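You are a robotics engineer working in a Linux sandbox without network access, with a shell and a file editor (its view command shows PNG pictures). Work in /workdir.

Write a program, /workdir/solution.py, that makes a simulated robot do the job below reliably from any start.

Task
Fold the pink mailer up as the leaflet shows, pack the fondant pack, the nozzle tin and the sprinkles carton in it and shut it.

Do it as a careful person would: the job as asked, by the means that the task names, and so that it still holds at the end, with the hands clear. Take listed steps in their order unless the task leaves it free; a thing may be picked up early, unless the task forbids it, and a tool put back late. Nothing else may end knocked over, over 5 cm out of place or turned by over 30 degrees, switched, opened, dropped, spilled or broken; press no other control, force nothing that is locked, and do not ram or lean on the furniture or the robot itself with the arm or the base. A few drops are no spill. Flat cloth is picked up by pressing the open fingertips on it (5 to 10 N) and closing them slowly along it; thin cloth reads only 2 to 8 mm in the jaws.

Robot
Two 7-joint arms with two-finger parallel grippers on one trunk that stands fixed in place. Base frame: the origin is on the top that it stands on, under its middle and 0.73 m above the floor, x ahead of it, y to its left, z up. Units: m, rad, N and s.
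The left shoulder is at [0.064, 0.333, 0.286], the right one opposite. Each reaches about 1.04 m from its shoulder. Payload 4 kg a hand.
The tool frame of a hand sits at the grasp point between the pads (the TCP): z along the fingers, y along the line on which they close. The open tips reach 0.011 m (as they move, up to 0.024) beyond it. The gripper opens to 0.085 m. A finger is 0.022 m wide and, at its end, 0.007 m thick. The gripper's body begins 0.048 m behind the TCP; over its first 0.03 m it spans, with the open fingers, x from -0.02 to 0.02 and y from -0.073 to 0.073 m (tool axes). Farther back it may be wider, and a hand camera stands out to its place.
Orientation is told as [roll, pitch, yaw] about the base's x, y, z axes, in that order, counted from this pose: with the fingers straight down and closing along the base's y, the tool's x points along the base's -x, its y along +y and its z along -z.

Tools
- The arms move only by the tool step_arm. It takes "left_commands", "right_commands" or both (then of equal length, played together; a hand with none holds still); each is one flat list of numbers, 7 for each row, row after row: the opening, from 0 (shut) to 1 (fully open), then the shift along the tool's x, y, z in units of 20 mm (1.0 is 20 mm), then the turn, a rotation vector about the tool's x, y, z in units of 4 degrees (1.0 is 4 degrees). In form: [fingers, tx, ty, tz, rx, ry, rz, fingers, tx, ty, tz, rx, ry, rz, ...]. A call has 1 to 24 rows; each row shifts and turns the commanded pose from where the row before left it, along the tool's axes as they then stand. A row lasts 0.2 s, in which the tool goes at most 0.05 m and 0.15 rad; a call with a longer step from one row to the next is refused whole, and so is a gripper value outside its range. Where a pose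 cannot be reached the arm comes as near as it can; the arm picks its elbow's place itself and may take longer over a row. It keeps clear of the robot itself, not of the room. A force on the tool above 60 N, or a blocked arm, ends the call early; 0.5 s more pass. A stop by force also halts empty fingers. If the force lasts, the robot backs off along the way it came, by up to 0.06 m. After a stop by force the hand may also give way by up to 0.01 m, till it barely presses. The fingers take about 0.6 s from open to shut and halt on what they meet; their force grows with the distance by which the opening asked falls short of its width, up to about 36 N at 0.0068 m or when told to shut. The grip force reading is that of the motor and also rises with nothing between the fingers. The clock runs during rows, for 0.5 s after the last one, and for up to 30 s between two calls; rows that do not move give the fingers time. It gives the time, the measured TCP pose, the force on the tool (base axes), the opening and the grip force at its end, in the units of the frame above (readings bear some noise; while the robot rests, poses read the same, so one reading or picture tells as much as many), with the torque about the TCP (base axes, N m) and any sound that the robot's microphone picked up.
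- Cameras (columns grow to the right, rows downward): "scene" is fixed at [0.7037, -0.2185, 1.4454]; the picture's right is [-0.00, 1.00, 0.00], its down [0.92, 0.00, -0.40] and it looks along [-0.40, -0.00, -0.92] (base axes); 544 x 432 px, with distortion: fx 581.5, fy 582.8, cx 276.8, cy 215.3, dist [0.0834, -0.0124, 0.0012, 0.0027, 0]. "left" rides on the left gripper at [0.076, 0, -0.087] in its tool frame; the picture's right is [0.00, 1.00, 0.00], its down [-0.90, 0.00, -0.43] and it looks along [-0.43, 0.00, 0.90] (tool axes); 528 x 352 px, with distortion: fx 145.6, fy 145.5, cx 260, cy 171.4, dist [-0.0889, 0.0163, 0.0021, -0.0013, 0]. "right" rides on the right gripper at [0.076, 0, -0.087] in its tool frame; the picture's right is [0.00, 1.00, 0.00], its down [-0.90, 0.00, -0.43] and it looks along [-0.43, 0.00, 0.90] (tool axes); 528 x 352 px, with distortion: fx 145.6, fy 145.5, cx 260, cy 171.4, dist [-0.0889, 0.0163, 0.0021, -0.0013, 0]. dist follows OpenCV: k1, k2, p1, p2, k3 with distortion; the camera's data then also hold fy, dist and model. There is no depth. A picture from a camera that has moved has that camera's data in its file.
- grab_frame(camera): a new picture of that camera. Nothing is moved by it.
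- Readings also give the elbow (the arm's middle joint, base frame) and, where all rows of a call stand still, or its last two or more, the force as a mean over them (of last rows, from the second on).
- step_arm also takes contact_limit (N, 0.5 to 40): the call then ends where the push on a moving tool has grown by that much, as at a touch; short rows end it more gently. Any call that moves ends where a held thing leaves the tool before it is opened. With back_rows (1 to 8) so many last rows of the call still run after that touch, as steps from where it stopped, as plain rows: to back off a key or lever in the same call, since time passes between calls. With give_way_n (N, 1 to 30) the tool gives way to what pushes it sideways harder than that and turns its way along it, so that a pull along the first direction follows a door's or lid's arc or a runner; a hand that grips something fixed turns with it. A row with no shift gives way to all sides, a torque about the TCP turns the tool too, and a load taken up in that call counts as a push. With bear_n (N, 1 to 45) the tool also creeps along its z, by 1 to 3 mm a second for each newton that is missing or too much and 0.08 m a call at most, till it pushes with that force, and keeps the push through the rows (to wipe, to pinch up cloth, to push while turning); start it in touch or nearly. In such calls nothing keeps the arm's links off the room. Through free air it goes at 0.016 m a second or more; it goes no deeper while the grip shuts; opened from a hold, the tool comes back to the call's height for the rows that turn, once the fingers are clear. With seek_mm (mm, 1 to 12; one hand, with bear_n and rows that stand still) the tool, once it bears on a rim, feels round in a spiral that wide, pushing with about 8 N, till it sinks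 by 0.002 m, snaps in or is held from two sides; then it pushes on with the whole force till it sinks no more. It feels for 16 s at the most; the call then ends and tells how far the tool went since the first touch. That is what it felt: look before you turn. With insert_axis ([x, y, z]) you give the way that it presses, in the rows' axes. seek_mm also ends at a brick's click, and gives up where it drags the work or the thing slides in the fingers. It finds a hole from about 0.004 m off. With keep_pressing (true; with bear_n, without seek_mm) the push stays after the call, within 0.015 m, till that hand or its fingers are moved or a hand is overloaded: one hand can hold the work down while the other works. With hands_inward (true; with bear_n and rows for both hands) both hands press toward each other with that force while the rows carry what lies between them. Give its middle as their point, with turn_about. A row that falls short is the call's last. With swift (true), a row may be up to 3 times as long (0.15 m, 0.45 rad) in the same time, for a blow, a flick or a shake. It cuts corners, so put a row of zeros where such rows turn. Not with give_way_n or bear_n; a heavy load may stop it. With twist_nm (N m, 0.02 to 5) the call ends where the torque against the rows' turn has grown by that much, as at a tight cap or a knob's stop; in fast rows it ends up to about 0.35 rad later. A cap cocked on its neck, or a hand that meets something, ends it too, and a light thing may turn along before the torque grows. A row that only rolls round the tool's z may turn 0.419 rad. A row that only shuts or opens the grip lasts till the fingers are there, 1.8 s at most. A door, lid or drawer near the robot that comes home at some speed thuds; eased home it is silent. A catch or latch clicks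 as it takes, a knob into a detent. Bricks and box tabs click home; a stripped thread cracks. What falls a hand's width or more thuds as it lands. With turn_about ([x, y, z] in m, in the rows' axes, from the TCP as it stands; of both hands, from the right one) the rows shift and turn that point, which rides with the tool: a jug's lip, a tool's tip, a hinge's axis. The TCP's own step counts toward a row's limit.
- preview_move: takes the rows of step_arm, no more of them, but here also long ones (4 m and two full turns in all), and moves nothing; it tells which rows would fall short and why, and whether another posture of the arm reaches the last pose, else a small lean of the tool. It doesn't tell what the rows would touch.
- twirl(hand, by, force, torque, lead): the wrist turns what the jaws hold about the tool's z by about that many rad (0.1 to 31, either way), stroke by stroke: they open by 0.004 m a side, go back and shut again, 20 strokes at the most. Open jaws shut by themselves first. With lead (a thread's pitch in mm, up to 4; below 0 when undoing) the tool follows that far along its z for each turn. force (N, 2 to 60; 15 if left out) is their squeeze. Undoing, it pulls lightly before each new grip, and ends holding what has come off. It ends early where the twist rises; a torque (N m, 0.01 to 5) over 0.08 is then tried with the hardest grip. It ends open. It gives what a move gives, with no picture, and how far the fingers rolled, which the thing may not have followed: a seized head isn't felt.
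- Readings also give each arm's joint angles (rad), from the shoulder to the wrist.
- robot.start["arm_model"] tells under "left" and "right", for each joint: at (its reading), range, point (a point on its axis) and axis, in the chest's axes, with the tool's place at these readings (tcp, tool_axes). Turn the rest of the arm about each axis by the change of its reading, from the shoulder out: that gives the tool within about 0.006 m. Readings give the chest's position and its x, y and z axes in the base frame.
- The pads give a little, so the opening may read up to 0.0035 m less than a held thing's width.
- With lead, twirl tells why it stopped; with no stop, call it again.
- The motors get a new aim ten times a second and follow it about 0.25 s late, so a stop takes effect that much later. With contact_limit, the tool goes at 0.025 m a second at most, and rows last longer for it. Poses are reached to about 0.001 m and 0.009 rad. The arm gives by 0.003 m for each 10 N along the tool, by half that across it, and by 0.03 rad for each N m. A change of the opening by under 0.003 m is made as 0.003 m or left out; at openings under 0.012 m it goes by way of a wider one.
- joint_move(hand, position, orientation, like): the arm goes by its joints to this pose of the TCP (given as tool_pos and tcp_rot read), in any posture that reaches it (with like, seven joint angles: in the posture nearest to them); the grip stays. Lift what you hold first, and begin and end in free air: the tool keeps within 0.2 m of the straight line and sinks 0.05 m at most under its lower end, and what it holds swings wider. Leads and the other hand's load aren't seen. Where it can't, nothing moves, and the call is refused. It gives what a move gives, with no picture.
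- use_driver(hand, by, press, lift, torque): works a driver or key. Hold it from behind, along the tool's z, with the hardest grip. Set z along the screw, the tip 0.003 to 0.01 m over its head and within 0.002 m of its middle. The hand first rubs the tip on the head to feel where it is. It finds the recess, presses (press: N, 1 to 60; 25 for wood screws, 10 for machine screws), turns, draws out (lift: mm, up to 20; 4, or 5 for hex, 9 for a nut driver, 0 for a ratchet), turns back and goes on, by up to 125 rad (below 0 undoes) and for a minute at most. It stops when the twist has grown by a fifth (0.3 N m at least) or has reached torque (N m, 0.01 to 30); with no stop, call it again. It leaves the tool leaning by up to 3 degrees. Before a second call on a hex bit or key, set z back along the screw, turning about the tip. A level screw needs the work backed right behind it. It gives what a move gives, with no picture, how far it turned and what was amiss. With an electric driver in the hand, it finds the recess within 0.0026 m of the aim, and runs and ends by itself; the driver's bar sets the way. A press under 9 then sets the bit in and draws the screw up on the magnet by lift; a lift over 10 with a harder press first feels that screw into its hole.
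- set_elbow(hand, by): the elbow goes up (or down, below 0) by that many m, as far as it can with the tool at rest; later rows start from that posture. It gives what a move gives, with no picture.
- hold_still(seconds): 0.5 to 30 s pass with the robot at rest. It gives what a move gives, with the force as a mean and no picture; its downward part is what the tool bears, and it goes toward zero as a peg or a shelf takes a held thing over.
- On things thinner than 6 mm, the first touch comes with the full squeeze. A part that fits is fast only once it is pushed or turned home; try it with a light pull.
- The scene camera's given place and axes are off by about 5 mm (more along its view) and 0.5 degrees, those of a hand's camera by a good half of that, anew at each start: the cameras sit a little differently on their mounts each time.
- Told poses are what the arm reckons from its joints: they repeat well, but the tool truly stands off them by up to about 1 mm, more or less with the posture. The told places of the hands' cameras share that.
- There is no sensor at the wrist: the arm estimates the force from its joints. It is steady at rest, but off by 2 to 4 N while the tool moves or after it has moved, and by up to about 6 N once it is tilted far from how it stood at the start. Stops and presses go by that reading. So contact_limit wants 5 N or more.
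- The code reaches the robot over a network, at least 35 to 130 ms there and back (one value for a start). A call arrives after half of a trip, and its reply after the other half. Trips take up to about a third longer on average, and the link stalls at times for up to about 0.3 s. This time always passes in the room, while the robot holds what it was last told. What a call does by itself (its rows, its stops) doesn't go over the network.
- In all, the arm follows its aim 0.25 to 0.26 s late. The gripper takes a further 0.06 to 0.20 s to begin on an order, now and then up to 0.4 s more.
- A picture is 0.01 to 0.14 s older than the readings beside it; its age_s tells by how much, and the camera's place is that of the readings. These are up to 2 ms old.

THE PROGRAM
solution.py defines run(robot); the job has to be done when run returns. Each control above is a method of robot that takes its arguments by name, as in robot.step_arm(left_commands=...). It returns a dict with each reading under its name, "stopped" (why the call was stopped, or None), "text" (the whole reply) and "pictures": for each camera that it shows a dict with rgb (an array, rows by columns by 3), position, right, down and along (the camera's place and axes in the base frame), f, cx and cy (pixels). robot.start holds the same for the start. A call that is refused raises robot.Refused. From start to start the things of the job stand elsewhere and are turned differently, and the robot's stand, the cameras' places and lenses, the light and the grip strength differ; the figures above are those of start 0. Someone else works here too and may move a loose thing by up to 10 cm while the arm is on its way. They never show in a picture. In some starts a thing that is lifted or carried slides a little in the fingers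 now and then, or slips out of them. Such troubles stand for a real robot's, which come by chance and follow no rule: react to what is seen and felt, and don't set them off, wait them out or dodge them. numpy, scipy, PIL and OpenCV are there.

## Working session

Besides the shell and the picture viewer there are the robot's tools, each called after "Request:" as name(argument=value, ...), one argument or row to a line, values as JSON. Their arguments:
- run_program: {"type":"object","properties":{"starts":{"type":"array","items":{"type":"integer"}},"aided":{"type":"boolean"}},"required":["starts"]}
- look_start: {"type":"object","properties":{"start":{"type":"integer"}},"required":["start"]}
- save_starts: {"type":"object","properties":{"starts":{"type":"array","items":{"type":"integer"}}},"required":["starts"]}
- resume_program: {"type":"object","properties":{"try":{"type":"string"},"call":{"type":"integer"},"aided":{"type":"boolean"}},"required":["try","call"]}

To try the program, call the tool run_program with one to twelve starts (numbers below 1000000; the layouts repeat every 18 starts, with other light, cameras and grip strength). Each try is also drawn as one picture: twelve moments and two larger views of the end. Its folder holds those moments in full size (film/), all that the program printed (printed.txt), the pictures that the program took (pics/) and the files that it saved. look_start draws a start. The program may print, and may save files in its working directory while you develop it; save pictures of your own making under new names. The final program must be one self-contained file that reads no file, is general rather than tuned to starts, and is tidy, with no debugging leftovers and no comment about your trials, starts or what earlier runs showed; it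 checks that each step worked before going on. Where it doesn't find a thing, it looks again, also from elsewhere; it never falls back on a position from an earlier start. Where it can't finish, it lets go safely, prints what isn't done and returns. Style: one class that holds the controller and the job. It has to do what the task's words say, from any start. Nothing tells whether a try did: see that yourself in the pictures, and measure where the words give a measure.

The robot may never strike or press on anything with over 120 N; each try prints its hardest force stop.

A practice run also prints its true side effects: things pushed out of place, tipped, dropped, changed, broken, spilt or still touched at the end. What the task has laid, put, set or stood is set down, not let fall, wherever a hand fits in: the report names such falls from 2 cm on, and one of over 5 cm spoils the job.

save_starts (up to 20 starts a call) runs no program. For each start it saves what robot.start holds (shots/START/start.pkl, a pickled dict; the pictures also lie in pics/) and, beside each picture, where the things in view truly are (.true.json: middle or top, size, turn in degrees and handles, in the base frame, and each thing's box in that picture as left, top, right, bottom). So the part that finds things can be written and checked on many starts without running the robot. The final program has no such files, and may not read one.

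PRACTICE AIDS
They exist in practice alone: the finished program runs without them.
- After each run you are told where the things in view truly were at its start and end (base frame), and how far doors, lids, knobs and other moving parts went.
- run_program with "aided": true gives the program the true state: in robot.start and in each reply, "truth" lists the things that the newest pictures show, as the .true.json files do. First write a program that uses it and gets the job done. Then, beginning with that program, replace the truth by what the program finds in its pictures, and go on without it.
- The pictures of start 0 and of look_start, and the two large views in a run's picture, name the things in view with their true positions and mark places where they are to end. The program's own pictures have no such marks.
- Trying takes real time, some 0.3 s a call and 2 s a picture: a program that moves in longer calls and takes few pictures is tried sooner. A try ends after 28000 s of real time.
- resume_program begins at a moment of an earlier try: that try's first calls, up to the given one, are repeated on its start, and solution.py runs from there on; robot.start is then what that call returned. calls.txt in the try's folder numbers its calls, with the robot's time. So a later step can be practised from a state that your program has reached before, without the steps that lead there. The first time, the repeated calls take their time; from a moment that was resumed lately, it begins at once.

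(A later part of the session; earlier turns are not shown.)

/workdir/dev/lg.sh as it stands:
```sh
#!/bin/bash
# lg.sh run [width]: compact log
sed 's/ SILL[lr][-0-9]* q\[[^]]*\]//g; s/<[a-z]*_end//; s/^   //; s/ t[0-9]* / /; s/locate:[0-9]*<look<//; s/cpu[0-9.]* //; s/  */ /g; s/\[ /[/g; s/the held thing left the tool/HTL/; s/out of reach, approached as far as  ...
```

Request:
run_program(
  starts=[102,82,131,114,117,118,115,116,111,112],
  aided=true,
)

```text
start 102: the program ran to its end; ended at 842 s after 522 calls; force stops 0; side effects: none; picture: runs/076_start102/film.png
truly, at the start (base frame, m): pink mailer middle [0.223, -0.234, 0.002], turned 77.0 degrees; fondant pack middle [0.175, -0.571, 0.012], turned 173.0 degrees; pink mailer inside top [0.219, -0.233, 0.003], turned 77.0 degrees; nozzle tin middle [0.268, 0.231, 0.011], turned 113.0 degrees; sprinkles carton middle [0.112, 0.065, 0.013], turned -130.0 degrees; pink mailer right front ear middle [0.334, -0.132, 0.002], turned to -0.0 degrees (shut 90.0, open 0.0); pink mailer left front ear middle [0.276, -0.375, 0.002], turned to -0.0 degrees (shut 90.0, open 0.0); pink mailer right inner wall middle [0.268, -0.043, 0.002], turned to 0.0 degrees (shut 90.0, open 0.0); pink mailer right wall top middle [0.261, -0.074, 0.002], turned to 0.0 degrees (shut 90.0, open 0.0); pink mailer right outer wall middle [0.253, -0.105, 0.002], turned to -0.0 degrees (shut 90.0, open 0.0); pink mailer left inner wall middle [0.178, -0.425, 0.002], turned to 0.0 degrees (shut 90.0, open 0.0); pink mailer left wall top middle [0.185, -0.395, 0.002], turned to 0.0 degrees (shut 90.0, open 0.0); pink mailer front wall middle [0.306, -0.254, 0.002], turned to 0.0 degrees (shut 90.0, open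 0.0)
truly, at the end (base frame, m): pink mailer left wall top middle [0.166, -0.19, 0.059], turned to 93.3 degrees (shut 90.0, open 0.0); pink mailer left outer wall middle [0.166, -0.193, 0.031], turned to 89.6 degrees (shut 90.0, open 0.0); pink mailer left lid wing middle [0.167, -0.183, 0.038], turned to 87.9 degrees (shut 90.0, open 0.0); pink mailer left inner wall middle [0.166, -0.187, 0.031], turned to 87.0 degrees (shut 90.0, open 0.0); pink mailer tuck flap middle [0.221, -0.09, 0.033], turned to 90.7 degrees (shut 90.0, open 0.0); pink mailer front wall middle [0.224, -0.09, 0.03], turned to 89.1 degrees (shut 90.0, open 0.0); pink mailer lid middle [0.167, -0.09, 0.059], turned to 88.9 degrees (shut 90.0, open 0.0); pink mailer back wall middle [0.111, -0.089, 0.031], turned to 91.3 degrees (shut 90.0, open 0.0); pink mailer right wall top middle [0.168, 0.01, 0.06], turned to 88.8 degrees (shut 90.0, open 0.0); pink mailer right outer wall middle [0.168, 0.014, 0.031], turned to 89.6 degrees (shut 90.0, open 0.0); pink mailer right inner wall middle [0.168, 0.007, 0.031], turned to 91.6 degrees (shut 90.0, open 0.0); pink mailer right lid wing middle [0.169, 0.003, 0.038], turned to 87.8 degrees (shut 90.0, open 0.0)
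truly, parts that move: pink mailer right front ear turns from 90 (shut) to 0 (open) degrees: -0 at the start, -0.8 to 150.1 on the way, 89.5 at the end; pink mailer left front ear turns from 90 (shut) to 0 (open) degrees: -0 at the start, -10.2 to 150.1 on the way, 89.5 at the end; pink mailer right inner wall turns from 90 (shut) to 0 (open) degrees: 0 at the start, 0 to 154.4 on the way, 91.6 at the end; pink mailer right wall top turns from 90 (shut) to 0 (open) degrees: 0 at the start, 0 to 90.7 on the way, 88.8 at the end; pink mailer right outer wall turns from 90 (shut) to 0 (open) degrees: -0 at the start, -0.1 to 90.5 on the way, 89.6 at the end; pink mailer left inner wall turns from 90 (shut) to 0 (open) degrees: 0 at the start, 0 to 154.4 on the way, 87 at the end; pink mailer left wall top turns from 90 (shut) to 0 (open) degrees: 0 at the start, 0 to 95 on the way, 93.3 at the end; pink mailer front wall turns from 90 (shut) to 0 (open) degrees: 0 at the start, 0 to 139.7 on the way, 89.1 at the end
The mailer is folded, packed and shut.
end 522 841.3

start 82: the program ran to its end; ended at 852 s after 540 calls; force stops 0; side effects: none; picture: runs/076_start82/film.png
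truly, at the start (base frame, m): pink mailer middle [0.195, 0.157, 0.002], turned -79.0 degrees; fondant pack middle [0.107, 0.545, 0.012], turned -101.0 degrees; pink mailer inside top [0.199, 0.158, 0.003], turned -79.0 degrees; nozzle tin middle [0.13, -0.185, 0.011], turned -176.0 degrees; sprinkles carton middle [0.07, -0.095, 0.013], turned 60.0 degrees; leaflet middle [0.482, 0.603, 0.133], turned -96.0 degrees; pink mailer right lid wing middle [0.383, 0.079, 0.002], turned to 0.0 degrees (shut 90.0, open 0.0); pink mailer right back ear middle [0.301, 0.051, 0.002], turned to 0.0 degrees (shut 90.0, open 0.0); pink mailer right inner wall middle [0.232, -0.036, 0.002], turned to 0.0 degrees (shut 90.0, open 0.0); pink mailer right wall top middle [0.226, -0.005, 0.002], turned to 0.0 degrees (shut 90.0, open 0.0); pink mailer right outer wall middle [0.22, 0.027, 0.002], turned to -0.0 degrees (shut 90.0, open 0.0); pink mailer lid middle [0.361, 0.19, 0.002], turned to -0.0 degrees (shut 90.0, open 0.0); pink mailer back wall middle [0.279, 0.174, 0.002], turned to -0.0 degrees (shut 90.0, open 0.0); pink mailer tuck flap middle [0.44, 0.205, 0.002], turned to -0.0 degrees (shut 90.0, open 0.0); pink mailer right front ear middle [0.136, 0.019, 0.002], turned to -0.0 degrees (shut 90.0, open 0.0); pink mailer left lid wing middle [0.34, 0.301, 0.002], turned to 0.0 degrees (shut 90.0, open 0.0)
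truly, at the end (base frame, m): pink mailer left wall top middle [0.168, -0.191, 0.059], turned to 93.2 degrees (shut 90.0, open 0.0); pink mailer left outer wall middle [0.168, -0.195, 0.031], turned to 89.6 degrees (shut 90.0, open 0.0); pink mailer left lid wing middle [0.168, -0.184, 0.037], turned to 87.7 degrees (shut 90.0, open 0.0); pink mailer left inner wall middle [0.168, -0.188, 0.031], turned to 87.3 degrees (shut 90.0, open 0.0); pink mailer front wall middle [0.226, -0.092, 0.03], turned to 89.2 degrees (shut 90.0, open 0.0); leaflet middle [0.482, 0.603, 0.133], turned -96.0 degrees; pink mailer lid middle [0.169, -0.091, 0.058], turned to 90.0 degrees (shut 90.0, open 0.0); pink mailer back wall middle [0.113, -0.091, 0.031], turned to 91.2 degrees (shut 90.0, open 0.0); pink mailer right wall top middle [0.17, 0.009, 0.06], turned to 90.9 degrees (shut 90.0, open 0.0); pink mailer right outer wall middle [0.17, 0.012, 0.031], turned to 89.6 degrees (shut 90.0, open 0.0); pink mailer right lid wing middle [0.17, 0.002, 0.037], turned to 87.7 degrees (shut 90.0, open 0.0)
truly, parts that move: pink mailer right lid wing turns from 90 (shut) to 0 (open) degrees: 0 at the start, -0.4 to 93.7 on the way, 87.7 at the end; pink mailer right back ear turns from 90 (shut) to 0 (open) degrees: 0 at the start, 0 to 149.6 on the way, 89.5 at the end; pink mailer right inner wall turns from 90 (shut) to 0 (open) degrees: 0 at the start, 0 to 154.4 on the way, 89.6 at the end; pink mailer right wall top turns from 90 (shut) to 0 (open) degrees: 0 at the start, 0 to 93.6 on the way, 90.9 at the end; pink mailer right outer wall turns from 90 (shut) to 0 (open) degrees: -0 at the start, -0.1 to 90.5 on the way, 89.6 at the end; pink mailer lid turns from 90 (shut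) to 0 (open) degrees: -0 at the start, -0.3 to 90 on the way, 90 at the end; pink mailer back wall turns from 90 (shut) to 0 (open) degrees: -0 at the start, -0 to 91.3 on the way, 91.2 at the end; pink mailer tuck flap turns from 90 (shut) to 0 (open) degrees: -0 at the start, -0 to 114.8 on the way, 89.6 at the end
Trouble while packing the fondant pack: the fondant pack is not where it was.
The mailer is folded, packed and shut.
end 540 851.6

start 131: the program ran to its end; ended at 815 s after 505 calls; force stops 0; side effects: none; picture: runs/076_start131/film.png
truly, at the start (base frame, m): pink mailer middle [0.169, 0.113, 0.002], turned -80.0 degrees; fondant pack middle [0.0, 0.55, 0.012], turned -140.0 degrees; pink mailer inside top [0.173, 0.113, 0.003], turned -80.0 degrees; nozzle tin middle [0.107, -0.192, 0.011], turned 125.0 degrees; sprinkles carton middle [0.282, -0.186, 0.013], turned 33.0 degrees; leaflet middle [0.482, 0.548, 0.133], turned -92.0 degrees; pink mailer right lid wing middle [0.357, 0.031, 0.002], turned to 0.0 degrees (shut 90.0, open 0.0); pink mailer right back ear middle [0.274, 0.005, 0.002], turned to 0.0 degrees (shut 90.0, open 0.0); pink mailer lid middle [0.336, 0.143, 0.002], turned to -0.0 degrees (shut 90.0, open 0.0); pink mailer tuck flap middle [0.415, 0.157, 0.002], turned to -0.0 degrees (shut 90.0, open 0.0); pink mailer back wall middle [0.253, 0.128, 0.002], turned to -0.0 degrees (shut 90.0, open 0.0); pink mailer right outer wall middle [0.192, -0.018, 0.002], turned to -0.0 degrees (shut 90.0, open 0.0); pink mailer right wall top middle [0.198, -0.05, 0.002], turned to 0.0 degrees (shut 90.0, open 0.0); pink mailer right inner wall middle [0.204, -0.081, 0.002], turned to 0.0 degrees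 (shut 90.0, open 0.0); pink mailer left lid wing middle [0.316, 0.254, 0.002], turned to 0.0 degrees (shut 90.0, open 0.0); pink mailer right front ear middle [0.108, -0.025, 0.002], turned to -0.0 degrees (shut 90.0, open 0.0)
truly, at the end (base frame, m): pink mailer left wall top middle [0.167, -0.19, 0.059], turned to 92.7 degrees (shut 90.0, open 0.0); leaflet middle [0.482, 0.548, 0.133], turned -92.0 degrees; pink mailer left outer wall middle [0.167, -0.193, 0.031], turned to 89.6 degrees (shut 90.0, open 0.0); pink mailer left lid wing middle [0.167, -0.183, 0.037], turned to 87.7 degrees (shut 90.0, open 0.0); pink mailer left inner wall middle [0.167, -0.187, 0.031], turned to 87.7 degrees (shut 90.0, open 0.0); pink mailer front wall middle [0.225, -0.09, 0.03], turned to 89.2 degrees (shut 90.0, open 0.0); pink mailer lid middle [0.168, -0.09, 0.058], turned to 90.4 degrees (shut 90.0, open 0.0); pink mailer back wall middle [0.112, -0.089, 0.031], turned to 91.2 degrees (shut 90.0, open 0.0); pink mailer right wall top middle [0.169, 0.01, 0.06], turned to 90.8 degrees (shut 90.0, open 0.0); pink mailer right outer wall middle [0.169, 0.014, 0.031], turned to 89.6 degrees (shut 90.0, open 0.0); pink mailer right inner wall middle [0.169, 0.007, 0.031], turned to 89.7 degrees (shut 90.0, open 0.0)
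truly, parts that move: pink mailer right lid wing turns from 90 (shut) to 0 (open) degrees: 0 at the start, 0 to 94.6 on the way, 88 at the end; pink mailer right back ear turns from 90 (shut) to 0 (open) degrees: 0 at the start, 0 to 150 on the way, 89.5 at the end; pink mailer lid turns from 90 (shut) to 0 (open) degrees: -0 at the start, -0.3 to 90.4 on the way, 90.4 at the end; pink mailer tuck flap turns from 90 (shut) to 0 (open) degrees: -0 at the start, -0 to 114.2 on the way, 89.2 at the end; pink mailer back wall turns from 90 (shut) to 0 (open) degrees: -0 at the start, -0.1 to 91.3 on the way, 91.2 at the end; pink mailer right outer wall turns from 90 (shut) to 0 (open) degrees: -0 at the start, -0.1 to 90.5 on the way, 89.6 at the end; pink mailer right wall top turns from 90 (shut) to 0 (open) degrees: 0 at the start, 0 to 93.6 on the way, 90.8 at the end; pink mailer right inner wall turns from 90 (shut) to 0 (open) degrees: 0 at the start, 0 to 154.4 on the way, 89.7 at the end
The mailer is folded, packed and shut.
end 505 814.0

start 114: the program ran to its end; ended at 909 s after 556 calls; force stops 1, the hardest at 60 N; side effects: none; picture: runs/076_start114/film.png
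truly, at the start (base frame, m): pink mailer middle [0.184, 0.091, 0.002], turned -82.0 degrees; fondant pack middle [0.296, 0.324, 0.012], turned 84.0 degrees; pink mailer inside top [0.188, 0.091, 0.003], turned -82.0 degrees; nozzle tin middle [0.014, -0.106, 0.011], turned -70.0 degrees; sprinkles carton middle [0.142, -0.21, 0.013], turned 62.0 degrees; pink mailer right lid wing middle [0.368, 0.001, 0.002], turned to 0.0 degrees (shut 90.0, open 0.0); leaflet middle [0.507, 0.492, 0.133], turned -88.0 degrees; pink mailer right back ear middle [0.284, -0.022, 0.002], turned to 0.0 degrees (shut 90.0, open 0.0); pink mailer lid middle [0.352, 0.114, 0.002], turned to -0.0 degrees (shut 90.0, open 0.0); pink mailer tuck flap middle [0.431, 0.124, 0.002], turned to -0.0 degrees (shut 90.0, open 0.0); pink mailer back wall middle [0.269, 0.102, 0.002], turned to -0.0 degrees (shut 90.0, open 0.0); pink mailer right outer wall middle [0.202, -0.041, 0.002], turned to -0.0 degrees (shut 90.0, open 0.0); pink mailer right wall top middle [0.206, -0.073, 0.002], turned to 0.0 degrees (shut 90.0, open 0.0); pink mailer right inner wall middle [0.21, -0.104, 0.002], turned to 0.0 degrees (shut 90.0, open 0.0); pink mailer left lid wing middle [0.337, 0.226, 0.002], turned to 0.0 degrees (shut 90.0, open 0.0); pink mailer right front ear middle [0.117, -0.044, 0.002], turned to -0.0 degrees (shut 90.0, open 0.0)
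truly, at the end (base frame, m): leaflet middle [0.507, 0.492, 0.133], turned -88.0 degrees; pink mailer left wall top middle [0.17, -0.19, 0.059], turned to 92.5 degrees (shut 90.0, open 0.0); pink mailer left outer wall middle [0.17, -0.193, 0.031], turned to 89.6 degrees (shut 90.0, open 0.0); pink mailer left lid wing middle [0.169, -0.182, 0.036], turned to 88.3 degrees (shut 90.0, open 0.0); pink mailer left inner wall middle [0.17, -0.186, 0.031], turned to 87.3 degrees (shut 90.0, open 0.0); pink mailer front wall middle [0.228, -0.09, 0.03], turned to 89.3 degrees (shut 90.0, open 0.0); pink mailer lid middle [0.17, -0.089, 0.057], turned to 91.3 degrees (shut 90.0, open 0.0); pink mailer back wall middle [0.115, -0.089, 0.031], turned to 91.2 degrees (shut 90.0, open 0.0); pink mailer right wall top middle [0.172, 0.011, 0.059], turned to 91.6 degrees (shut 90.0, open 0.0); pink mailer right outer wall middle [0.172, 0.014, 0.031], turned to 89.6 degrees (shut 90.0, open 0.0); pink mailer right inner wall middle [0.172, 0.007, 0.031], turned to 88.5 degrees (shut 90.0, open 0.0)
truly, parts that move: pink mailer right lid wing turns from 90 (shut) to 0 (open) degrees: 0 at the start, -0.5 to 94 on the way, 88 at the end; pink mailer right back ear turns from 90 (shut) to 0 (open) degrees: 0 at the start, 0 to 150.3 on the way, 89.5 at the end; pink mailer lid turns from 90 (shut) to 0 (open) degrees: -0 at the start, -0.3 to 91.3 on the way, 91.3 at the end; pink mailer tuck flap turns from 90 (shut) to 0 (open) degrees: -0 at the start, -0 to 113.3 on the way, 88.3 at the end; pink mailer back wall turns from 90 (shut) to 0 (open) degrees: -0 at the start, -0 to 91.3 on the way, 91.2 at the end; pink mailer right outer wall turns from 90 (shut) to 0 (open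) degrees: -0 at the start, -0.1 to 90.5 on the way, 89.6 at the end; pink mailer right wall top turns from 90 (shut) to 0 (open) degrees: 0 at the start, 0 to 94.6 on the way, 91.6 at the end; pink mailer right inner wall turns from 90 (shut) to 0 (open) degrees: 0 at the start, 0 to 154.3 on the way, 88.5 at the end
Trouble while folding the front wall: stopped in row 6 (left hand): the force on the tool passed its limit at 60 N (the readings are from after the stop); the commanded pose is now the measured one.
The mailer is folded, packed and shut.
end 556 908.5

start 117: the program ran to its end; ended at 859 s after 518 calls; force stops 0; side effects: none; picture: runs/076_start117/film.png
truly, at the start (base frame, m): pink mailer middle [0.166, 0.118, 0.002], turned -104.0 degrees; fondant pack middle [0.042, 0.567, 0.012], turned 30.0 degrees; pink mailer inside top [0.17, 0.117, 0.003], turned -104.0 degrees; nozzle tin middle [0.009, -0.092, 0.011], turned -161.0 degrees; sprinkles carton middle [0.372, -0.106, 0.013], turned 168.0 degrees; leaflet middle [0.535, 0.447, 0.133], turned -91.0 degrees; pink mailer tuck flap middle [0.408, 0.057, 0.002], turned to -0.0 degrees (shut 90.0, open 0.0); pink mailer lid middle [0.331, 0.077, 0.002], turned to -0.0 degrees (shut 90.0, open 0.0); pink mailer right lid wing middle [0.304, -0.033, 0.002], turned to 0.0 degrees (shut 90.0, open 0.0); pink mailer back wall middle [0.249, 0.097, 0.002], turned to -0.0 degrees (shut 90.0, open 0.0); pink mailer left lid wing middle [0.359, 0.186, 0.002], turned to 0.0 degrees (shut 90.0, open 0.0); pink mailer right back ear middle [0.217, -0.023, 0.002], turned to 0.0 degrees (shut 90.0, open 0.0); pink mailer left back ear middle [0.279, 0.219, 0.002], turned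 to 0.0 degrees (shut 90.0, open 0.0); pink mailer right outer wall middle [0.134, -0.01, 0.002], turned to -0.0 degrees (shut 90.0, open 0.0); pink mailer left outer wall middle [0.199, 0.247, 0.002], turned to -0.0 degrees (shut 90.0, open 0.0); pink mailer right wall top middle [0.126, -0.041, 0.002], turned to 0.0 degrees (shut 90.0, open 0.0)
truly, at the end (base frame, m): leaflet middle [0.535, 0.447, 0.133], turned -91.0 degrees; pink mailer left wall top middle [0.166, -0.191, 0.059], turned to 93.0 degrees (shut 90.0, open 0.0); pink mailer left outer wall middle [0.165, -0.194, 0.031], turned to 89.6 degrees (shut 90.0, open 0.0); pink mailer left lid wing middle [0.166, -0.183, 0.038], turned to 87.7 degrees (shut 90.0, open 0.0); pink mailer left inner wall middle [0.166, -0.187, 0.031], turned to 87.5 degrees (shut 90.0, open 0.0); pink mailer front wall middle [0.224, -0.091, 0.03], turned to 89.2 degrees (shut 90.0, open 0.0); pink mailer tuck flap middle [0.221, -0.091, 0.033], turned to 90.2 degrees (shut 90.0, open 0.0); pink mailer lid middle [0.166, -0.091, 0.059], turned to 89.3 degrees (shut 90.0, open 0.0); pink mailer back wall middle [0.111, -0.09, 0.031], turned to 91.2 degrees (shut 90.0, open 0.0); pink mailer right wall top middle [0.168, 0.01, 0.06], turned to 88.8 degrees (shut 90.0, open 0.0); pink mailer right outer wall middle [0.168, 0.013, 0.031], turned to 89.6 degrees (shut 90.0, open 0.0); pink mailer right inner wall middle [0.168, 0.006, 0.031], turned to 91.7 degrees (shut 90.0, open 0.0); pink mailer right lid wing middle [0.168, 0.002, 0.038], turned to 87.7 degrees (shut 90.0, open 0.0)
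truly, parts that move: pink mailer tuck flap turns from 90 (shut) to 0 (open) degrees: -0 at the start, -0 to 114.5 on the way, 90.2 at the end; pink mailer lid turns from 90 (shut) to 0 (open) degrees: -0 at the start, -0.2 to 89.3 on the way, 89.3 at the end; pink mailer right lid wing turns from 90 (shut) to 0 (open) degrees: 0 at the start, -0.6 to 93.4 on the way, 87.7 at the end; pink mailer back wall turns from 90 (shut) to 0 (open) degrees: -0 at the start, -0.1 to 91.3 on the way, 91.2 at the end; pink mailer left lid wing turns from 90 (shut) to 0 (open) degrees: 0 at the start, 0 to 94 on the way, 87.7 at the end; pink mailer right back ear turns from 90 (shut) to 0 (open) degrees: 0 at the start, 0 to 150.1 on the way, 89.5 at the end; pink mailer left back ear turns from 90 (shut) to 0 (open) degrees: 0 at the start, 0 to 149 on the way, 89.5 at the end; pink mailer right outer wall turns from 90 (shut) to 0 (open) degrees: -0 at the start, -0.1 to 90.7 on the way, 89.6 at the end
Trouble while moving the sprinkles carton aside: the sprinkles carton is not where it was.
The mailer is folded, packed and shut.
end 518 858.5

start 118: the program ran to its end; ended at 867 s after 550 calls; force stops 0; side effects: none; picture: runs/076_start118/film.png
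truly, at the start (base frame, m): pink mailer middle [0.195, 0.157, 0.002], turned -79.0 degrees; fondant pack middle [0.107, 0.545, 0.012], turned -101.0 degrees; pink mailer inside top [0.199, 0.158, 0.003], turned -79.0 degrees; nozzle tin middle [0.13, -0.185, 0.011], turned -176.0 degrees; sprinkles carton middle [0.07, -0.095, 0.013], turned 60.0 degrees; leaflet middle [0.482, 0.603, 0.133], turned -96.0 degrees; pink mailer right lid wing middle [0.383, 0.079, 0.002], turned to 0.0 degrees (shut 90.0, open 0.0); pink mailer left lid wing middle [0.34, 0.301, 0.002], turned to 0.0 degrees (shut 90.0, open 0.0); pink mailer right back ear middle [0.301, 0.051, 0.002], turned to 0.0 degrees (shut 90.0, open 0.0); pink mailer right wall top middle [0.226, -0.005, 0.002], turned to 0.0 degrees (shut 90.0, open 0.0); pink mailer right outer wall middle [0.22, 0.027, 0.002], turned to -0.0 degrees (shut 90.0, open 0.0); pink mailer lid middle [0.361, 0.19, 0.002], turned to -0.0 degrees (shut 90.0, open 0.0); pink mailer right inner wall middle [0.232, -0.036, 0.002], turned to 0.0 degrees (shut 90.0, open 0.0); pink mailer left back ear middle [0.253, 0.296, 0.002], turned to 0.0 degrees (shut 90.0, open 0.0); pink mailer back wall middle [0.279, 0.174, 0.002], turned to -0.0 degrees (shut 90.0, open 0.0); pink mailer tuck flap middle [0.44, 0.205, 0.002], turned to -0.0 degrees (shut 90.0, open 0.0)
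truly, at the end (base frame, m): pink mailer left wall top middle [0.168, -0.191, 0.059], turned to 91.8 degrees (shut 90.0, open 0.0); pink mailer left outer wall middle [0.168, -0.194, 0.031], turned to 89.5 degrees (shut 90.0, open 0.0); pink mailer left lid wing middle [0.168, -0.183, 0.037], turned to 88.3 degrees (shut 90.0, open 0.0); pink mailer left inner wall middle [0.168, -0.187, 0.031], turned to 88.0 degrees (shut 90.0, open 0.0); pink mailer front wall middle [0.226, -0.091, 0.03], turned to 89.6 degrees (shut 90.0, open 0.0); leaflet middle [0.482, 0.603, 0.133], turned -96.0 degrees; pink mailer lid middle [0.168, -0.09, 0.058], turned to 90.6 degrees (shut 90.0, open 0.0); pink mailer back wall middle [0.113, -0.09, 0.031], turned to 90.8 degrees (shut 90.0, open 0.0); pink mailer right wall top middle [0.17, 0.01, 0.06], turned to 90.4 degrees (shut 90.0, open 0.0); pink mailer right outer wall middle [0.17, 0.013, 0.031], turned to 89.5 degrees (shut 90.0, open 0.0)
truly, parts that move: pink mailer right lid wing turns from 90 (shut) to 0 (open) degrees: 0 at the start, -0.3 to 94.9 on the way, 88.3 at the end; pink mailer left lid wing turns from 90 (shut) to 0 (open) degrees: 0 at the start, 0 to 93.8 on the way, 88.3 at the end; pink mailer right back ear turns from 90 (shut) to 0 (open) degrees: 0 at the start, 0 to 150.9 on the way, 89.5 at the end; pink mailer right wall top turns from 90 (shut) to 0 (open) degrees: 0 at the start, 0 to 93.4 on the way, 90.4 at the end; pink mailer right outer wall turns from 90 (shut) to 0 (open) degrees: -0 at the start, -0.1 to 90.5 on the way, 89.5 at the end; pink mailer lid turns from 90 (shut) to 0 (open) degrees: -0 at the start, -0.3 to 90.6 on the way, 90.6 at the end; pink mailer right inner wall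 turns from 90 (shut) to 0 (open) degrees: 0 at the start, 0 to 154.3 on the way, 89.5 at the end; pink mailer left back ear turns from 90 (shut) to 0 (open) degrees: 0 at the start, 0 to 150.8 on the way, 89.5 at the end
Trouble while moving the sprinkles carton aside: stopped in row 9 (left hand): the held thing left the tool; the commanded pose is now the measured one.
The mailer is folded, packed and shut.
end 550 866.3

start 115: the program ran to its end; ended at 805 s after 668 calls; force stops 0; side effects: none; picture: runs/076_start115/film.png
truly, at the start (base frame, m): pink mailer middle [0.271, -0.071, 0.002], turned 91.0 degrees; fondant pack middle [0.239, -0.417, 0.012], turned -7.0 degrees; pink mailer inside top [0.267, -0.071, 0.003], turned 91.0 degrees; nozzle tin middle [0.232, 0.281, 0.011], turned 65.0 degrees; sprinkles carton middle [0.003, 0.222, 0.013], turned -18.0 degrees; pink mailer left front ear middle [0.356, -0.195, 0.002], turned to -0.0 degrees (shut 90.0, open 0.0); pink mailer right front ear middle [0.354, 0.055, 0.002], turned to -0.0 degrees (shut 90.0, open 0.0); pink mailer left inner wall middle [0.273, -0.267, 0.002], turned to 0.0 degrees (shut 90.0, open 0.0); pink mailer right inner wall middle [0.269, 0.126, 0.002], turned to 0.0 degrees (shut 90.0, open 0.0); pink mailer left wall top middle [0.273, -0.235, 0.002], turned to 0.0 degrees (shut 90.0, open 0.0); pink mailer right wall top middle [0.27, 0.094, 0.002], turned to 0.0 degrees (shut 90.0, open 0.0); pink mailer left outer wall middle [0.272, -0.203, 0.002], turned to -0.0 degrees (shut 90.0, open 0.0); pink mailer right outer wall middle [0.27, 0.062, 0.002], turned to 0.0 degrees (shut 90.0, open 0.0); pink mailer front wall middle [0.356,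 -0.07, 0.002], turned to -0.0 degrees (shut 90.0, open 0.0); pink mailer right back ear middle [0.186, 0.053, 0.002], turned to 0.0 degrees (shut 90.0, open 0.0); pink mailer left back ear middle [0.188, -0.196, 0.002], turned to 0.0 degrees (shut 90.0, open 0.0)
truly, at the end (base frame, m): pink mailer left wall top middle [0.167, -0.193, 0.059], turned to 92.7 degrees (shut 90.0, open 0.0); pink mailer left outer wall middle [0.167, -0.196, 0.031], turned to 89.6 degrees (shut 90.0, open 0.0); pink mailer left lid wing middle [0.167, -0.185, 0.037], turned to 87.9 degrees (shut 90.0, open 0.0); pink mailer left inner wall middle [0.167, -0.189, 0.031], turned to 87.6 degrees (shut 90.0, open 0.0); pink mailer front wall middle [0.225, -0.093, 0.03], turned to 89.4 degrees (shut 90.0, open 0.0); pink mailer tuck flap middle [0.222, -0.093, 0.032], turned to 89.5 degrees (shut 90.0, open 0.0); pink mailer lid middle [0.168, -0.092, 0.059], turned to 90.0 degrees (shut 90.0, open 0.0); pink mailer right wall top middle [0.17, 0.008, 0.059], turned to 91.7 degrees (shut 90.0, open 0.0); pink mailer right outer wall middle [0.17, 0.011, 0.031], turned to 89.6 degrees (shut 90.0, open 0.0); pink mailer right lid wing middle [0.17, 0.0, 0.037], turned to 87.7 degrees (shut 90.0, open 0.0)
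truly, parts that move: pink mailer left front ear turns from 90 (shut) to 0 (open) degrees: -0 at the start, -0.7 to 151.3 on the way, 89.5 at the end; pink mailer right front ear turns from 90 (shut) to 0 (open) degrees: -0 at the start, -11.5 to 151.2 on the way, 89.5 at the end; pink mailer left inner wall turns from 90 (shut) to 0 (open) degrees: 0 at the start, 0 to 154.4 on the way, 87.6 at the end; pink mailer right inner wall turns from 90 (shut) to 0 (open) degrees: 0 at the start, 0 to 154.4 on the way, 88.7 at the end; pink mailer left wall top turns from 90 (shut) to 0 (open) degrees: 0 at the start, 0 to 95 on the way, 92.7 at the end; pink mailer right wall top turns from 90 (shut) to 0 (open) degrees: 0 at the start, 0 to 93.2 on the way, 91.7 at the end; pink mailer left outer wall turns from 90 (shut) to 0 (open) degrees: -0 at the start, -0.1 to 90.6 on the way, 89.6 at the end; pink mailer right outer wall turns from 90 (shut) to 0 (open) degrees: 0 at the start, -0.1 to 90.5 on the way, 89.6 at the end
Trouble while moving the sprinkles carton aside: out of reach, approached as far as the arm can: row 14 (row 14: the arm would meet the robot's body; short by 0.016 m and 0.087 rad).
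Trouble while moving the sprinkles carton aside: there is no way to move the sprinkles carton.
Trouble while moving the sprinkles carton aside: there is no way to move the sprinkles carton.
Trouble while moving the sprinkles carton aside: there is no way to move the sprinkles carton.
Trouble while moving the sprinkles carton aside: there is no way to move the sprinkles carton.
Trouble while moving the sprinkles carton aside: there is no way to move the sprinkles carton.
Trouble while moving the sprinkles carton aside: there is no way to move the sprinkles carton.
Trouble while moving the sprinkles carton aside: there is no way to move the sprinkles carton.
The mailer is folded, packed and shut.
end 668 804.6

start 116: the program ran to its end; ended at 822 s after 508 calls; force stops 0; side effects: none; picture: runs/076_start116/film.png
truly, at the start (base frame, m): pink mailer middle [0.166, -0.06, 0.002], turned 81.0 degrees; fondant pack middle [0.187, -0.383, 0.012], turned 0.0 degrees; pink mailer inside top [0.162, -0.059, 0.003], turned 81.0 degrees; nozzle tin middle [0.157, 0.322, 0.011], turned 93.0 degrees; sprinkles carton middle [0.091, 0.226, 0.013], turned 119.0 degrees; pink mailer left front ear middle [0.228, -0.197, 0.002], turned to -0.0 degrees (shut 90.0, open 0.0); pink mailer right front ear middle [0.269, 0.049, 0.002], turned to -0.0 degrees (shut 90.0, open 0.0); pink mailer front wall middle [0.25, -0.074, 0.002], turned to 0.0 degrees (shut 90.0, open 0.0); pink mailer right inner wall middle [0.198, 0.134, 0.002], turned to 0.0 degrees (shut 90.0, open 0.0); pink mailer right wall top middle [0.193, 0.103, 0.002], turned to 0.0 degrees (shut 90.0, open 0.0); pink mailer right outer wall middle [0.188, 0.071, 0.002], turned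 to -0.0 degrees (shut 90.0, open 0.0); pink mailer left outer wall middle [0.144, -0.191, 0.002], turned to -0.0 degrees (shut 90.0, open 0.0); pink mailer left wall top middle [0.139, -0.222, 0.002], turned to 0.0 degrees (shut 90.0, open 0.0); pink mailer left inner wall middle [0.134, -0.254, 0.002], turned to 0.0 degrees (shut 90.0, open 0.0)
truly, at the end (base frame, m): pink mailer left wall top middle [0.164, -0.19, 0.06], turned to 81.8 degrees (shut 90.0, open 0.0); pink mailer left outer wall middle [0.164, -0.193, 0.031], turned to 89.6 degrees (shut 90.0, open 0.0); pink mailer left lid wing middle [0.165, -0.183, 0.038], turned to 88.6 degrees (shut 90.0, open 0.0); pink mailer left inner wall middle [0.164, -0.187, 0.032], turned to 97.7 degrees (shut 90.0, open 0.0); pink mailer tuck flap middle [0.22, -0.091, 0.034], turned to 90.7 degrees (shut 90.0, open 0.0); pink mailer front wall middle [0.223, -0.091, 0.03], turned to 89.1 degrees (shut 90.0, open 0.0); pink mailer lid middle [0.166, -0.09, 0.059], turned to 88.9 degrees (shut 90.0, open 0.0); pink mailer back wall middle [0.111, -0.089, 0.031], turned to 91.3 degrees (shut 90.0, open 0.0); pink mailer right wall top middle [0.169, 0.01, 0.06], turned to 89.2 degrees (shut 90.0, open 0.0); pink mailer right outer wall middle [0.169, 0.014, 0.031], turned to 89.6 degrees (shut 90.0, open 0.0); pink mailer right inner wall middle [0.169, 0.007, 0.031], turned to 91.0 degrees (shut 90.0, open 0.0); pink mailer right lid wing middle [0.169, 0.003, 0.038], turned to 87.9 degrees (shut 90.0, open 0.0)
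truly, parts that move: pink mailer left front ear turns from 90 (shut) to 0 (open) degrees: -0 at the start, -12.4 to 151.7 on the way, 89.5 at the end; pink mailer right front ear turns from 90 (shut) to 0 (open) degrees: -0 at the start, -0.6 to 150.7 on the way, 89.5 at the end; pink mailer front wall turns from 90 (shut) to 0 (open) degrees: 0 at the start, 0 to 140.8 on the way, 89.1 at the end; pink mailer right inner wall turns from 90 (shut) to 0 (open) degrees: 0 at the start, 0 to 154.4 on the way, 91 at the end; pink mailer right wall top turns from 90 (shut) to 0 (open) degrees: 0 at the start, 0 to 92.1 on the way, 89.2 at the end; pink mailer right outer wall turns from 90 (shut) to 0 (open) degrees: -0 at the start, -0.1 to 90.6 on the way, 89.6 at the end; pink mailer left outer wall turns from 90 (shut) to 0 (open) degrees: -0 at the start, -0.1 to 90.6 on the way, 89.6 at the end; pink mailer left wall top turns from 90 (shut) to 0 (open) degrees: 0 at the start, -0.1 to 83.3 on the way, 81.8 at the end
Trouble while moving the sprinkles carton aside: the sprinkles carton is not where it was.
The mailer is folded, packed and shut.
end 508 821.6

start 111: the program ran to its end; ended at 870 s after 542 calls; force stops 0; side effects: none; picture: runs/076_start111/film.png
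truly, at the start (base frame, m): pink mailer middle [0.179, -0.123, 0.002], turned 102.0 degrees; fondant pack middle [0.156, -0.602, 0.012], turned 102.0 degrees; pink mailer inside top [0.175, -0.124, 0.003], turned 102.0 degrees; nozzle tin middle [0.275, 0.118, 0.011], turned 114.0 degrees; sprinkles carton middle [0.036, 0.175, 0.013], turned 50.0 degrees; pink mailer front wall middle [0.262, -0.105, 0.002], turned to 0.0 degrees (shut 90.0, open 0.0); pink mailer right front ear middle [0.235, 0.017, 0.002], turned to -0.0 degrees (shut 90.0, open 0.0); pink mailer left front ear middle [0.288, -0.227, 0.002], turned to -0.0 degrees (shut 90.0, open 0.0); pink mailer right outer wall middle [0.151, 0.006, 0.002], turned to -0.0 degrees (shut 90.0, open 0.0); pink mailer right wall top middle [0.144, 0.038, 0.002], turned to 0.0 degrees (shut 90.0, open 0.0); pink mailer right inner wall middle [0.137, 0.069, 0.002], turned to 0.0 degrees (shut 90.0, open 0.0); pink mailer left outer wall middle [0.207, -0.252, 0.002], turned to -0.0 degrees (shut 90.0, open 0.0); pink mailer left wall top middle [0.214, -0.284, 0.002], turned to 0.0 degrees (shut 90.0, open 0.0); pink mailer back wall middle [0.095, -0.141, 0.002], turned to -0.0 degrees (shut 90.0, open 0.0); pink mailer left inner wall middle [0.221, -0.315, 0.002], turned to 0.0 degrees (shut 90.0, open 0.0); pink mailer right back ear middle [0.07, -0.019, 0.002], turned to 0.0 degrees (shut 90.0, open 0.0)
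truly, at the end (base frame, m): pink mailer left wall top middle [0.169, -0.19, 0.059], turned to 93.1 degrees (shut 90.0, open 0.0); pink mailer left outer wall middle [0.169, -0.193, 0.031], turned to 89.5 degrees (shut 90.0, open 0.0); pink mailer left lid wing middle [0.169, -0.182, 0.037], turned to 88.5 degrees (shut 90.0, open 0.0); pink mailer left inner wall middle [0.169, -0.186, 0.031], turned to 86.6 degrees (shut 90.0, open 0.0); pink mailer front wall middle [0.226, -0.09, 0.03], turned to 89.3 degrees (shut 90.0, open 0.0); pink mailer lid middle [0.169, -0.09, 0.058], turned to 90.7 degrees (shut 90.0, open 0.0); pink mailer right wall top middle [0.17, 0.01, 0.06], turned to 86.9 degrees (shut 90.0, open 0.0); pink mailer right outer wall middle [0.17, 0.014, 0.031], turned to 89.5 degrees (shut 90.0, open 0.0); pink mailer right inner wall middle [0.17, 0.007, 0.031], turned to 92.8 degrees (shut 90.0, open 0.0)
truly, parts that move: pink mailer front wall turns from 90 (shut) to 0 (open) degrees: 0 at the start, 0 to 140.3 on the way, 89.3 at the end; pink mailer right front ear turns from 90 (shut) to 0 (open) degrees: -0 at the start, -11.4 to 150.8 on the way, 89.5 at the end; pink mailer left front ear turns from 90 (shut) to 0 (open) degrees: -0 at the start, -0.7 to 151.7 on the way, 89.5 at the end; pink mailer right outer wall turns from 90 (shut) to 0 (open) degrees: -0 at the start, -0.1 to 90.6 on the way, 89.5 at the end; pink mailer right wall top turns from 90 (shut) to 0 (open) degrees: 0 at the start, 0 to 89.2 on the way, 86.9 at the end; pink mailer right inner wall turns from 90 (shut) to 0 (open) degrees: 0 at the start, 0 to 154.3 on the way, 92.8 at the end; pink mailer left outer wall turns from 90 (shut) to 0 (open) degrees: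 -0 at the start, -0.1 to 90.6 on the way, 89.5 at the end; pink mailer left wall top turns from 90 (shut) to 0 (open) degrees: 0 at the start, -0.1 to 95 on the way, 93.1 at the end
Trouble while moving the sprinkles carton aside: stopped in row 9 (right hand): the held thing left the tool; the commanded pose is now the measured one.
Trouble while moving the sprinkles carton aside: the sprinkles carton is not where it was.
The mailer is folded, packed and shut.
end 542 869.5

start 112: the program ran to its end; ended at 786 s after 495 calls; force stops 1, the hardest at 60 N; side effects: none; picture: runs/076_start112/film.png
truly, at the start (base frame, m): pink mailer middle [0.198, -0.139, 0.002], turned 90.0 degrees; fondant pack middle [0.22, -0.449, 0.012], turned -144.0 degrees; pink mailer inside top [0.194, -0.139, 0.003], turned 90.0 degrees; nozzle tin middle [0.185, 0.181, 0.011], turned -123.0 degrees; sprinkles carton middle [0.206, 0.336, 0.013], turned -178.0 degrees; pink mailer left front ear middle [0.282, -0.263, 0.002], turned to -0.0 degrees (shut 90.0, open 0.0); pink mailer front wall middle [0.283, -0.139, 0.002], turned to 0.0 degrees (shut 90.0, open 0.0); pink mailer left wall top middle [0.198, -0.303, 0.002], turned to 0.0 degrees (shut 90.0, open 0.0); pink mailer left inner wall middle [0.198, -0.335, 0.002], turned to 0.0 degrees (shut 90.0, open 0.0); pink mailer left outer wall middle [0.198, -0.271, 0.002], turned to -0.0 degrees (shut 90.0, open 0.0); pink mailer right front ear middle [0.282, -0.014, 0.002], turned to -0.0 degrees (shut 90.0, open 0.0); pink mailer left back ear middle [0.113, -0.263, 0.002], turned to 0.0 degrees (shut 90.0, open 0.0); pink mailer right inner wall middle [0.197, 0.058, 0.002], turned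 to 0.0 degrees (shut 90.0, open 0.0); pink mailer right wall top middle [0.197, 0.026, 0.002], turned to 0.0 degrees (shut 90.0, open 0.0); pink mailer right outer wall middle [0.197, -0.006, 0.002], turned to -0.0 degrees (shut 90.0, open 0.0); pink mailer back wall middle [0.112, -0.139, 0.002], turned to -0.0 degrees (shut 90.0, open 0.0)
truly, at the end (base frame, m): pink mailer left wall top middle [0.166, -0.191, 0.06], turned to 81.2 degrees (shut 90.0, open 0.0); pink mailer left outer wall middle [0.166, -0.195, 0.031], turned to 89.6 degrees (shut 90.0, open 0.0); pink mailer left lid wing middle [0.167, -0.184, 0.039], turned to 88.7 degrees (shut 90.0, open 0.0); pink mailer left inner wall middle [0.166, -0.188, 0.032], turned to 98.1 degrees (shut 90.0, open 0.0); pink mailer tuck flap middle [0.221, -0.092, 0.034], turned to 90.8 degrees (shut 90.0, open 0.0); pink mailer front wall middle [0.224, -0.092, 0.03], turned to 89.4 degrees (shut 90.0, open 0.0); pink mailer lid middle [0.167, -0.091, 0.06], turned to 88.7 degrees (shut 90.0, open 0.0); pink mailer right wall top middle [0.168, 0.009, 0.06], turned to 89.3 degrees (shut 90.0, open 0.0); pink mailer right outer wall middle [0.168, 0.012, 0.031], turned to 89.5 degrees (shut 90.0, open 0.0); pink mailer right inner wall middle [0.168, 0.005, 0.031], turned to 90.5 degrees (shut 90.0, open 0.0); pink mailer right lid wing middle [0.168, 0.001, 0.038], turned to 88.3 degrees (shut 90.0, open 0.0)
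truly, parts that move: pink mailer left front ear turns from 90 (shut) to 0 (open) degrees: -0 at the start, -0.9 to 151.8 on the way, 89.5 at the end; pink mailer front wall turns from 90 (shut) to 0 (open) degrees: 0 at the start, 0 to 140 on the way, 89.4 at the end; pink mailer left wall top turns from 90 (shut) to 0 (open) degrees: 0 at the start, -0.1 to 81.7 on the way, 81.2 at the end; pink mailer left inner wall turns from 90 (shut) to 0 (open) degrees: 0 at the start, -0.1 to 154.4 on the way, 98.1 at the end; pink mailer left outer wall turns from 90 (shut) to 0 (open) degrees: -0 at the start, -0.1 to 90.6 on the way, 89.6 at the end; pink mailer right front ear turns from 90 (shut) to 0 (open) degrees: -0 at the start, -10.7 to 152.3 on the way, 89.5 at the end; pink mailer left back ear turns from 90 (shut) to 0 (open) degrees: 0 at the start, 0 to 150.4 on the way, 89.5 at the end; pink mailer right inner wall turns from 90 (shut) to 0 (open) degrees: 0 at the start, 0 to 154.4 on the way, 90.5 at the end
Trouble while creasing the flaps of an end: stopped in row 5 (left hand): the force on the tool passed its limit at 60 N (the readings are from after the stop); the commanded pose is now the measured one.
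The mailer is folded, packed and shut.
end 495 785.9
```

```bash
cd /workdir
dev/lg.sh 076_start115 190 | sed -n '/STEP 1/,/STEP 2/p' | grep -v "travel:\|grip:" | cut -c1-175 | head -40
```

```text
STEP 1 clearing the table c13 t15
 PICK nozzle tin at [232.1 280.3] left angle 0 lean 32 cost 12 for pick_up:1735<park<make_way
c17 pick_up:895<pick_up |L [362 29 67] g66 F[0 -2 1] 
 FIT nozzle tin (array([231. , 278.4]), 63, np.float64(0.12)) (array([232., 281., 11.]), 65.0)
c19 pick_up:907<pick_up |L [358 31 40] g66 F[0 -1 -1] 
 FIT nozzle tin (array([231.1, 277.8]), 64, np.float64(0.15)) (array([232., 281., 11.]), 65.0)
c21 pick_up:909<pick_up |L [352 34 15] g66 F[1 -1 1] 
c23 lift:342<pick_up |L [349 36 47] g40 F[1 -3 -2] 
c24 take_along:920<park |L [400 -24 46] g40 F[1 -1 -2] 
c25 set_down:931<park |L [400 -23 25] g40 F[1 -2 0] 
c26 set_down:932<park |L [399 -23 11] g40 F[0 -2 3] 
c28 set_down:935<park |L [393 -36 63] g49 F[0 -2 -1] 
 PICK sprinkles carton at [2.2 222.7] left angle 180 lean 48 cost 20 for pick_up:1735<park<make_way
c33 pick_up:895<pick_up |L [302 189 83] g64 F[1 -2 0] ["left hand OOR: row 14 (row 14: the arm would meet the robot's body; short by 0.016 m and 0.087 rad)"]
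TROUBLE Trouble while moving the sprinkles carton aside: OOR: row 14 (row 14: the arm would meet the robot's body; short by 0.016 m and 0.087 rad).
c34 withdraw:365 |L [301 160 117] g64 F[2 0 -1] 
TROUBLE Trouble while moving the sprinkles carton aside: there is no way to move the sprinkles carton.
TROUBLE Trouble while moving the sprinkles carton aside: there is no way to move the sprinkles carton.
TROUBLE Trouble while moving the sprinkles carton aside: there is no way to move the sprinkles carton.
TROUBLE Trouble while moving the sprinkles carton aside: there is no way to move the sprinkles carton.
TROUBLE Trouble while moving the sprinkles carton aside: there is no way to move the sprinkles carton.
TROUBLE Trouble while moving the sprinkles carton aside: there is no way to move the sprinkles carton.
TROUBLE Trouble while moving the sprinkles carton aside: there is no way to move the sprinkles carton.
 PICK sprinkles carton at [1.9 222.3] left angle 180 lean 48 cost 20 for pick_up:1735<park<make_way
c219 pick_up:895<pick_up |L [288 248 65] g64 F[1 -3 -1] 
 FIT sprinkles carton (array([2.7, 221.5]), 162, np.float64(0.04)) (array([3., 222., 13.]), -18.0)
c221 pick_up:907<pick_up |L [290 253 41] g64 F[0 -2 2] 
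 FIT sprinkles carton (array([3. , 222.8]), 160, np.float64(0.09)) (array([3., 222., 13.]), -18.0)
c223 pick_up:909<pick_up |L [294 261 17] g64 F[1 -3 2] 
c225 lift:342<pick_up |L [295 265 49] g38 F[3 -3 -1] 
c226 take_along:920<park |L [502 11 49] g38 F[-1 -2 -2] 
c227 set_down:931<park |L [501 11 27] g38 F[0 -1 -2] 
c228 set_down:932<park |L [501 11 13] g38 F[1 -2 0] 
c230 set_down:935<park |L [501 -9 61] g47 F[1 0 -2] 
c232 swing:293<rest |L [390 -99 172] g47 F[2 -1 -1] 
STEP 2 folding the front wall c232 t134
STEP 10 lowering the lid c601 t680
 LOOK approach lr d0.9 m0.040 v133 at[241.5 0.5 89.5] err[-3.5 0.5 -0.5] back=89/91
 LOOK approach lrs d0.8 m0.026 v136 at[242.7 -1. 89.8] err[-2.3 -1. -0.2]
c609 lower_lid:1498 |L [123 56 127] g36 F[0 -2 0] |R [-125 56 127] g36 F[-2 -1 1] 
```

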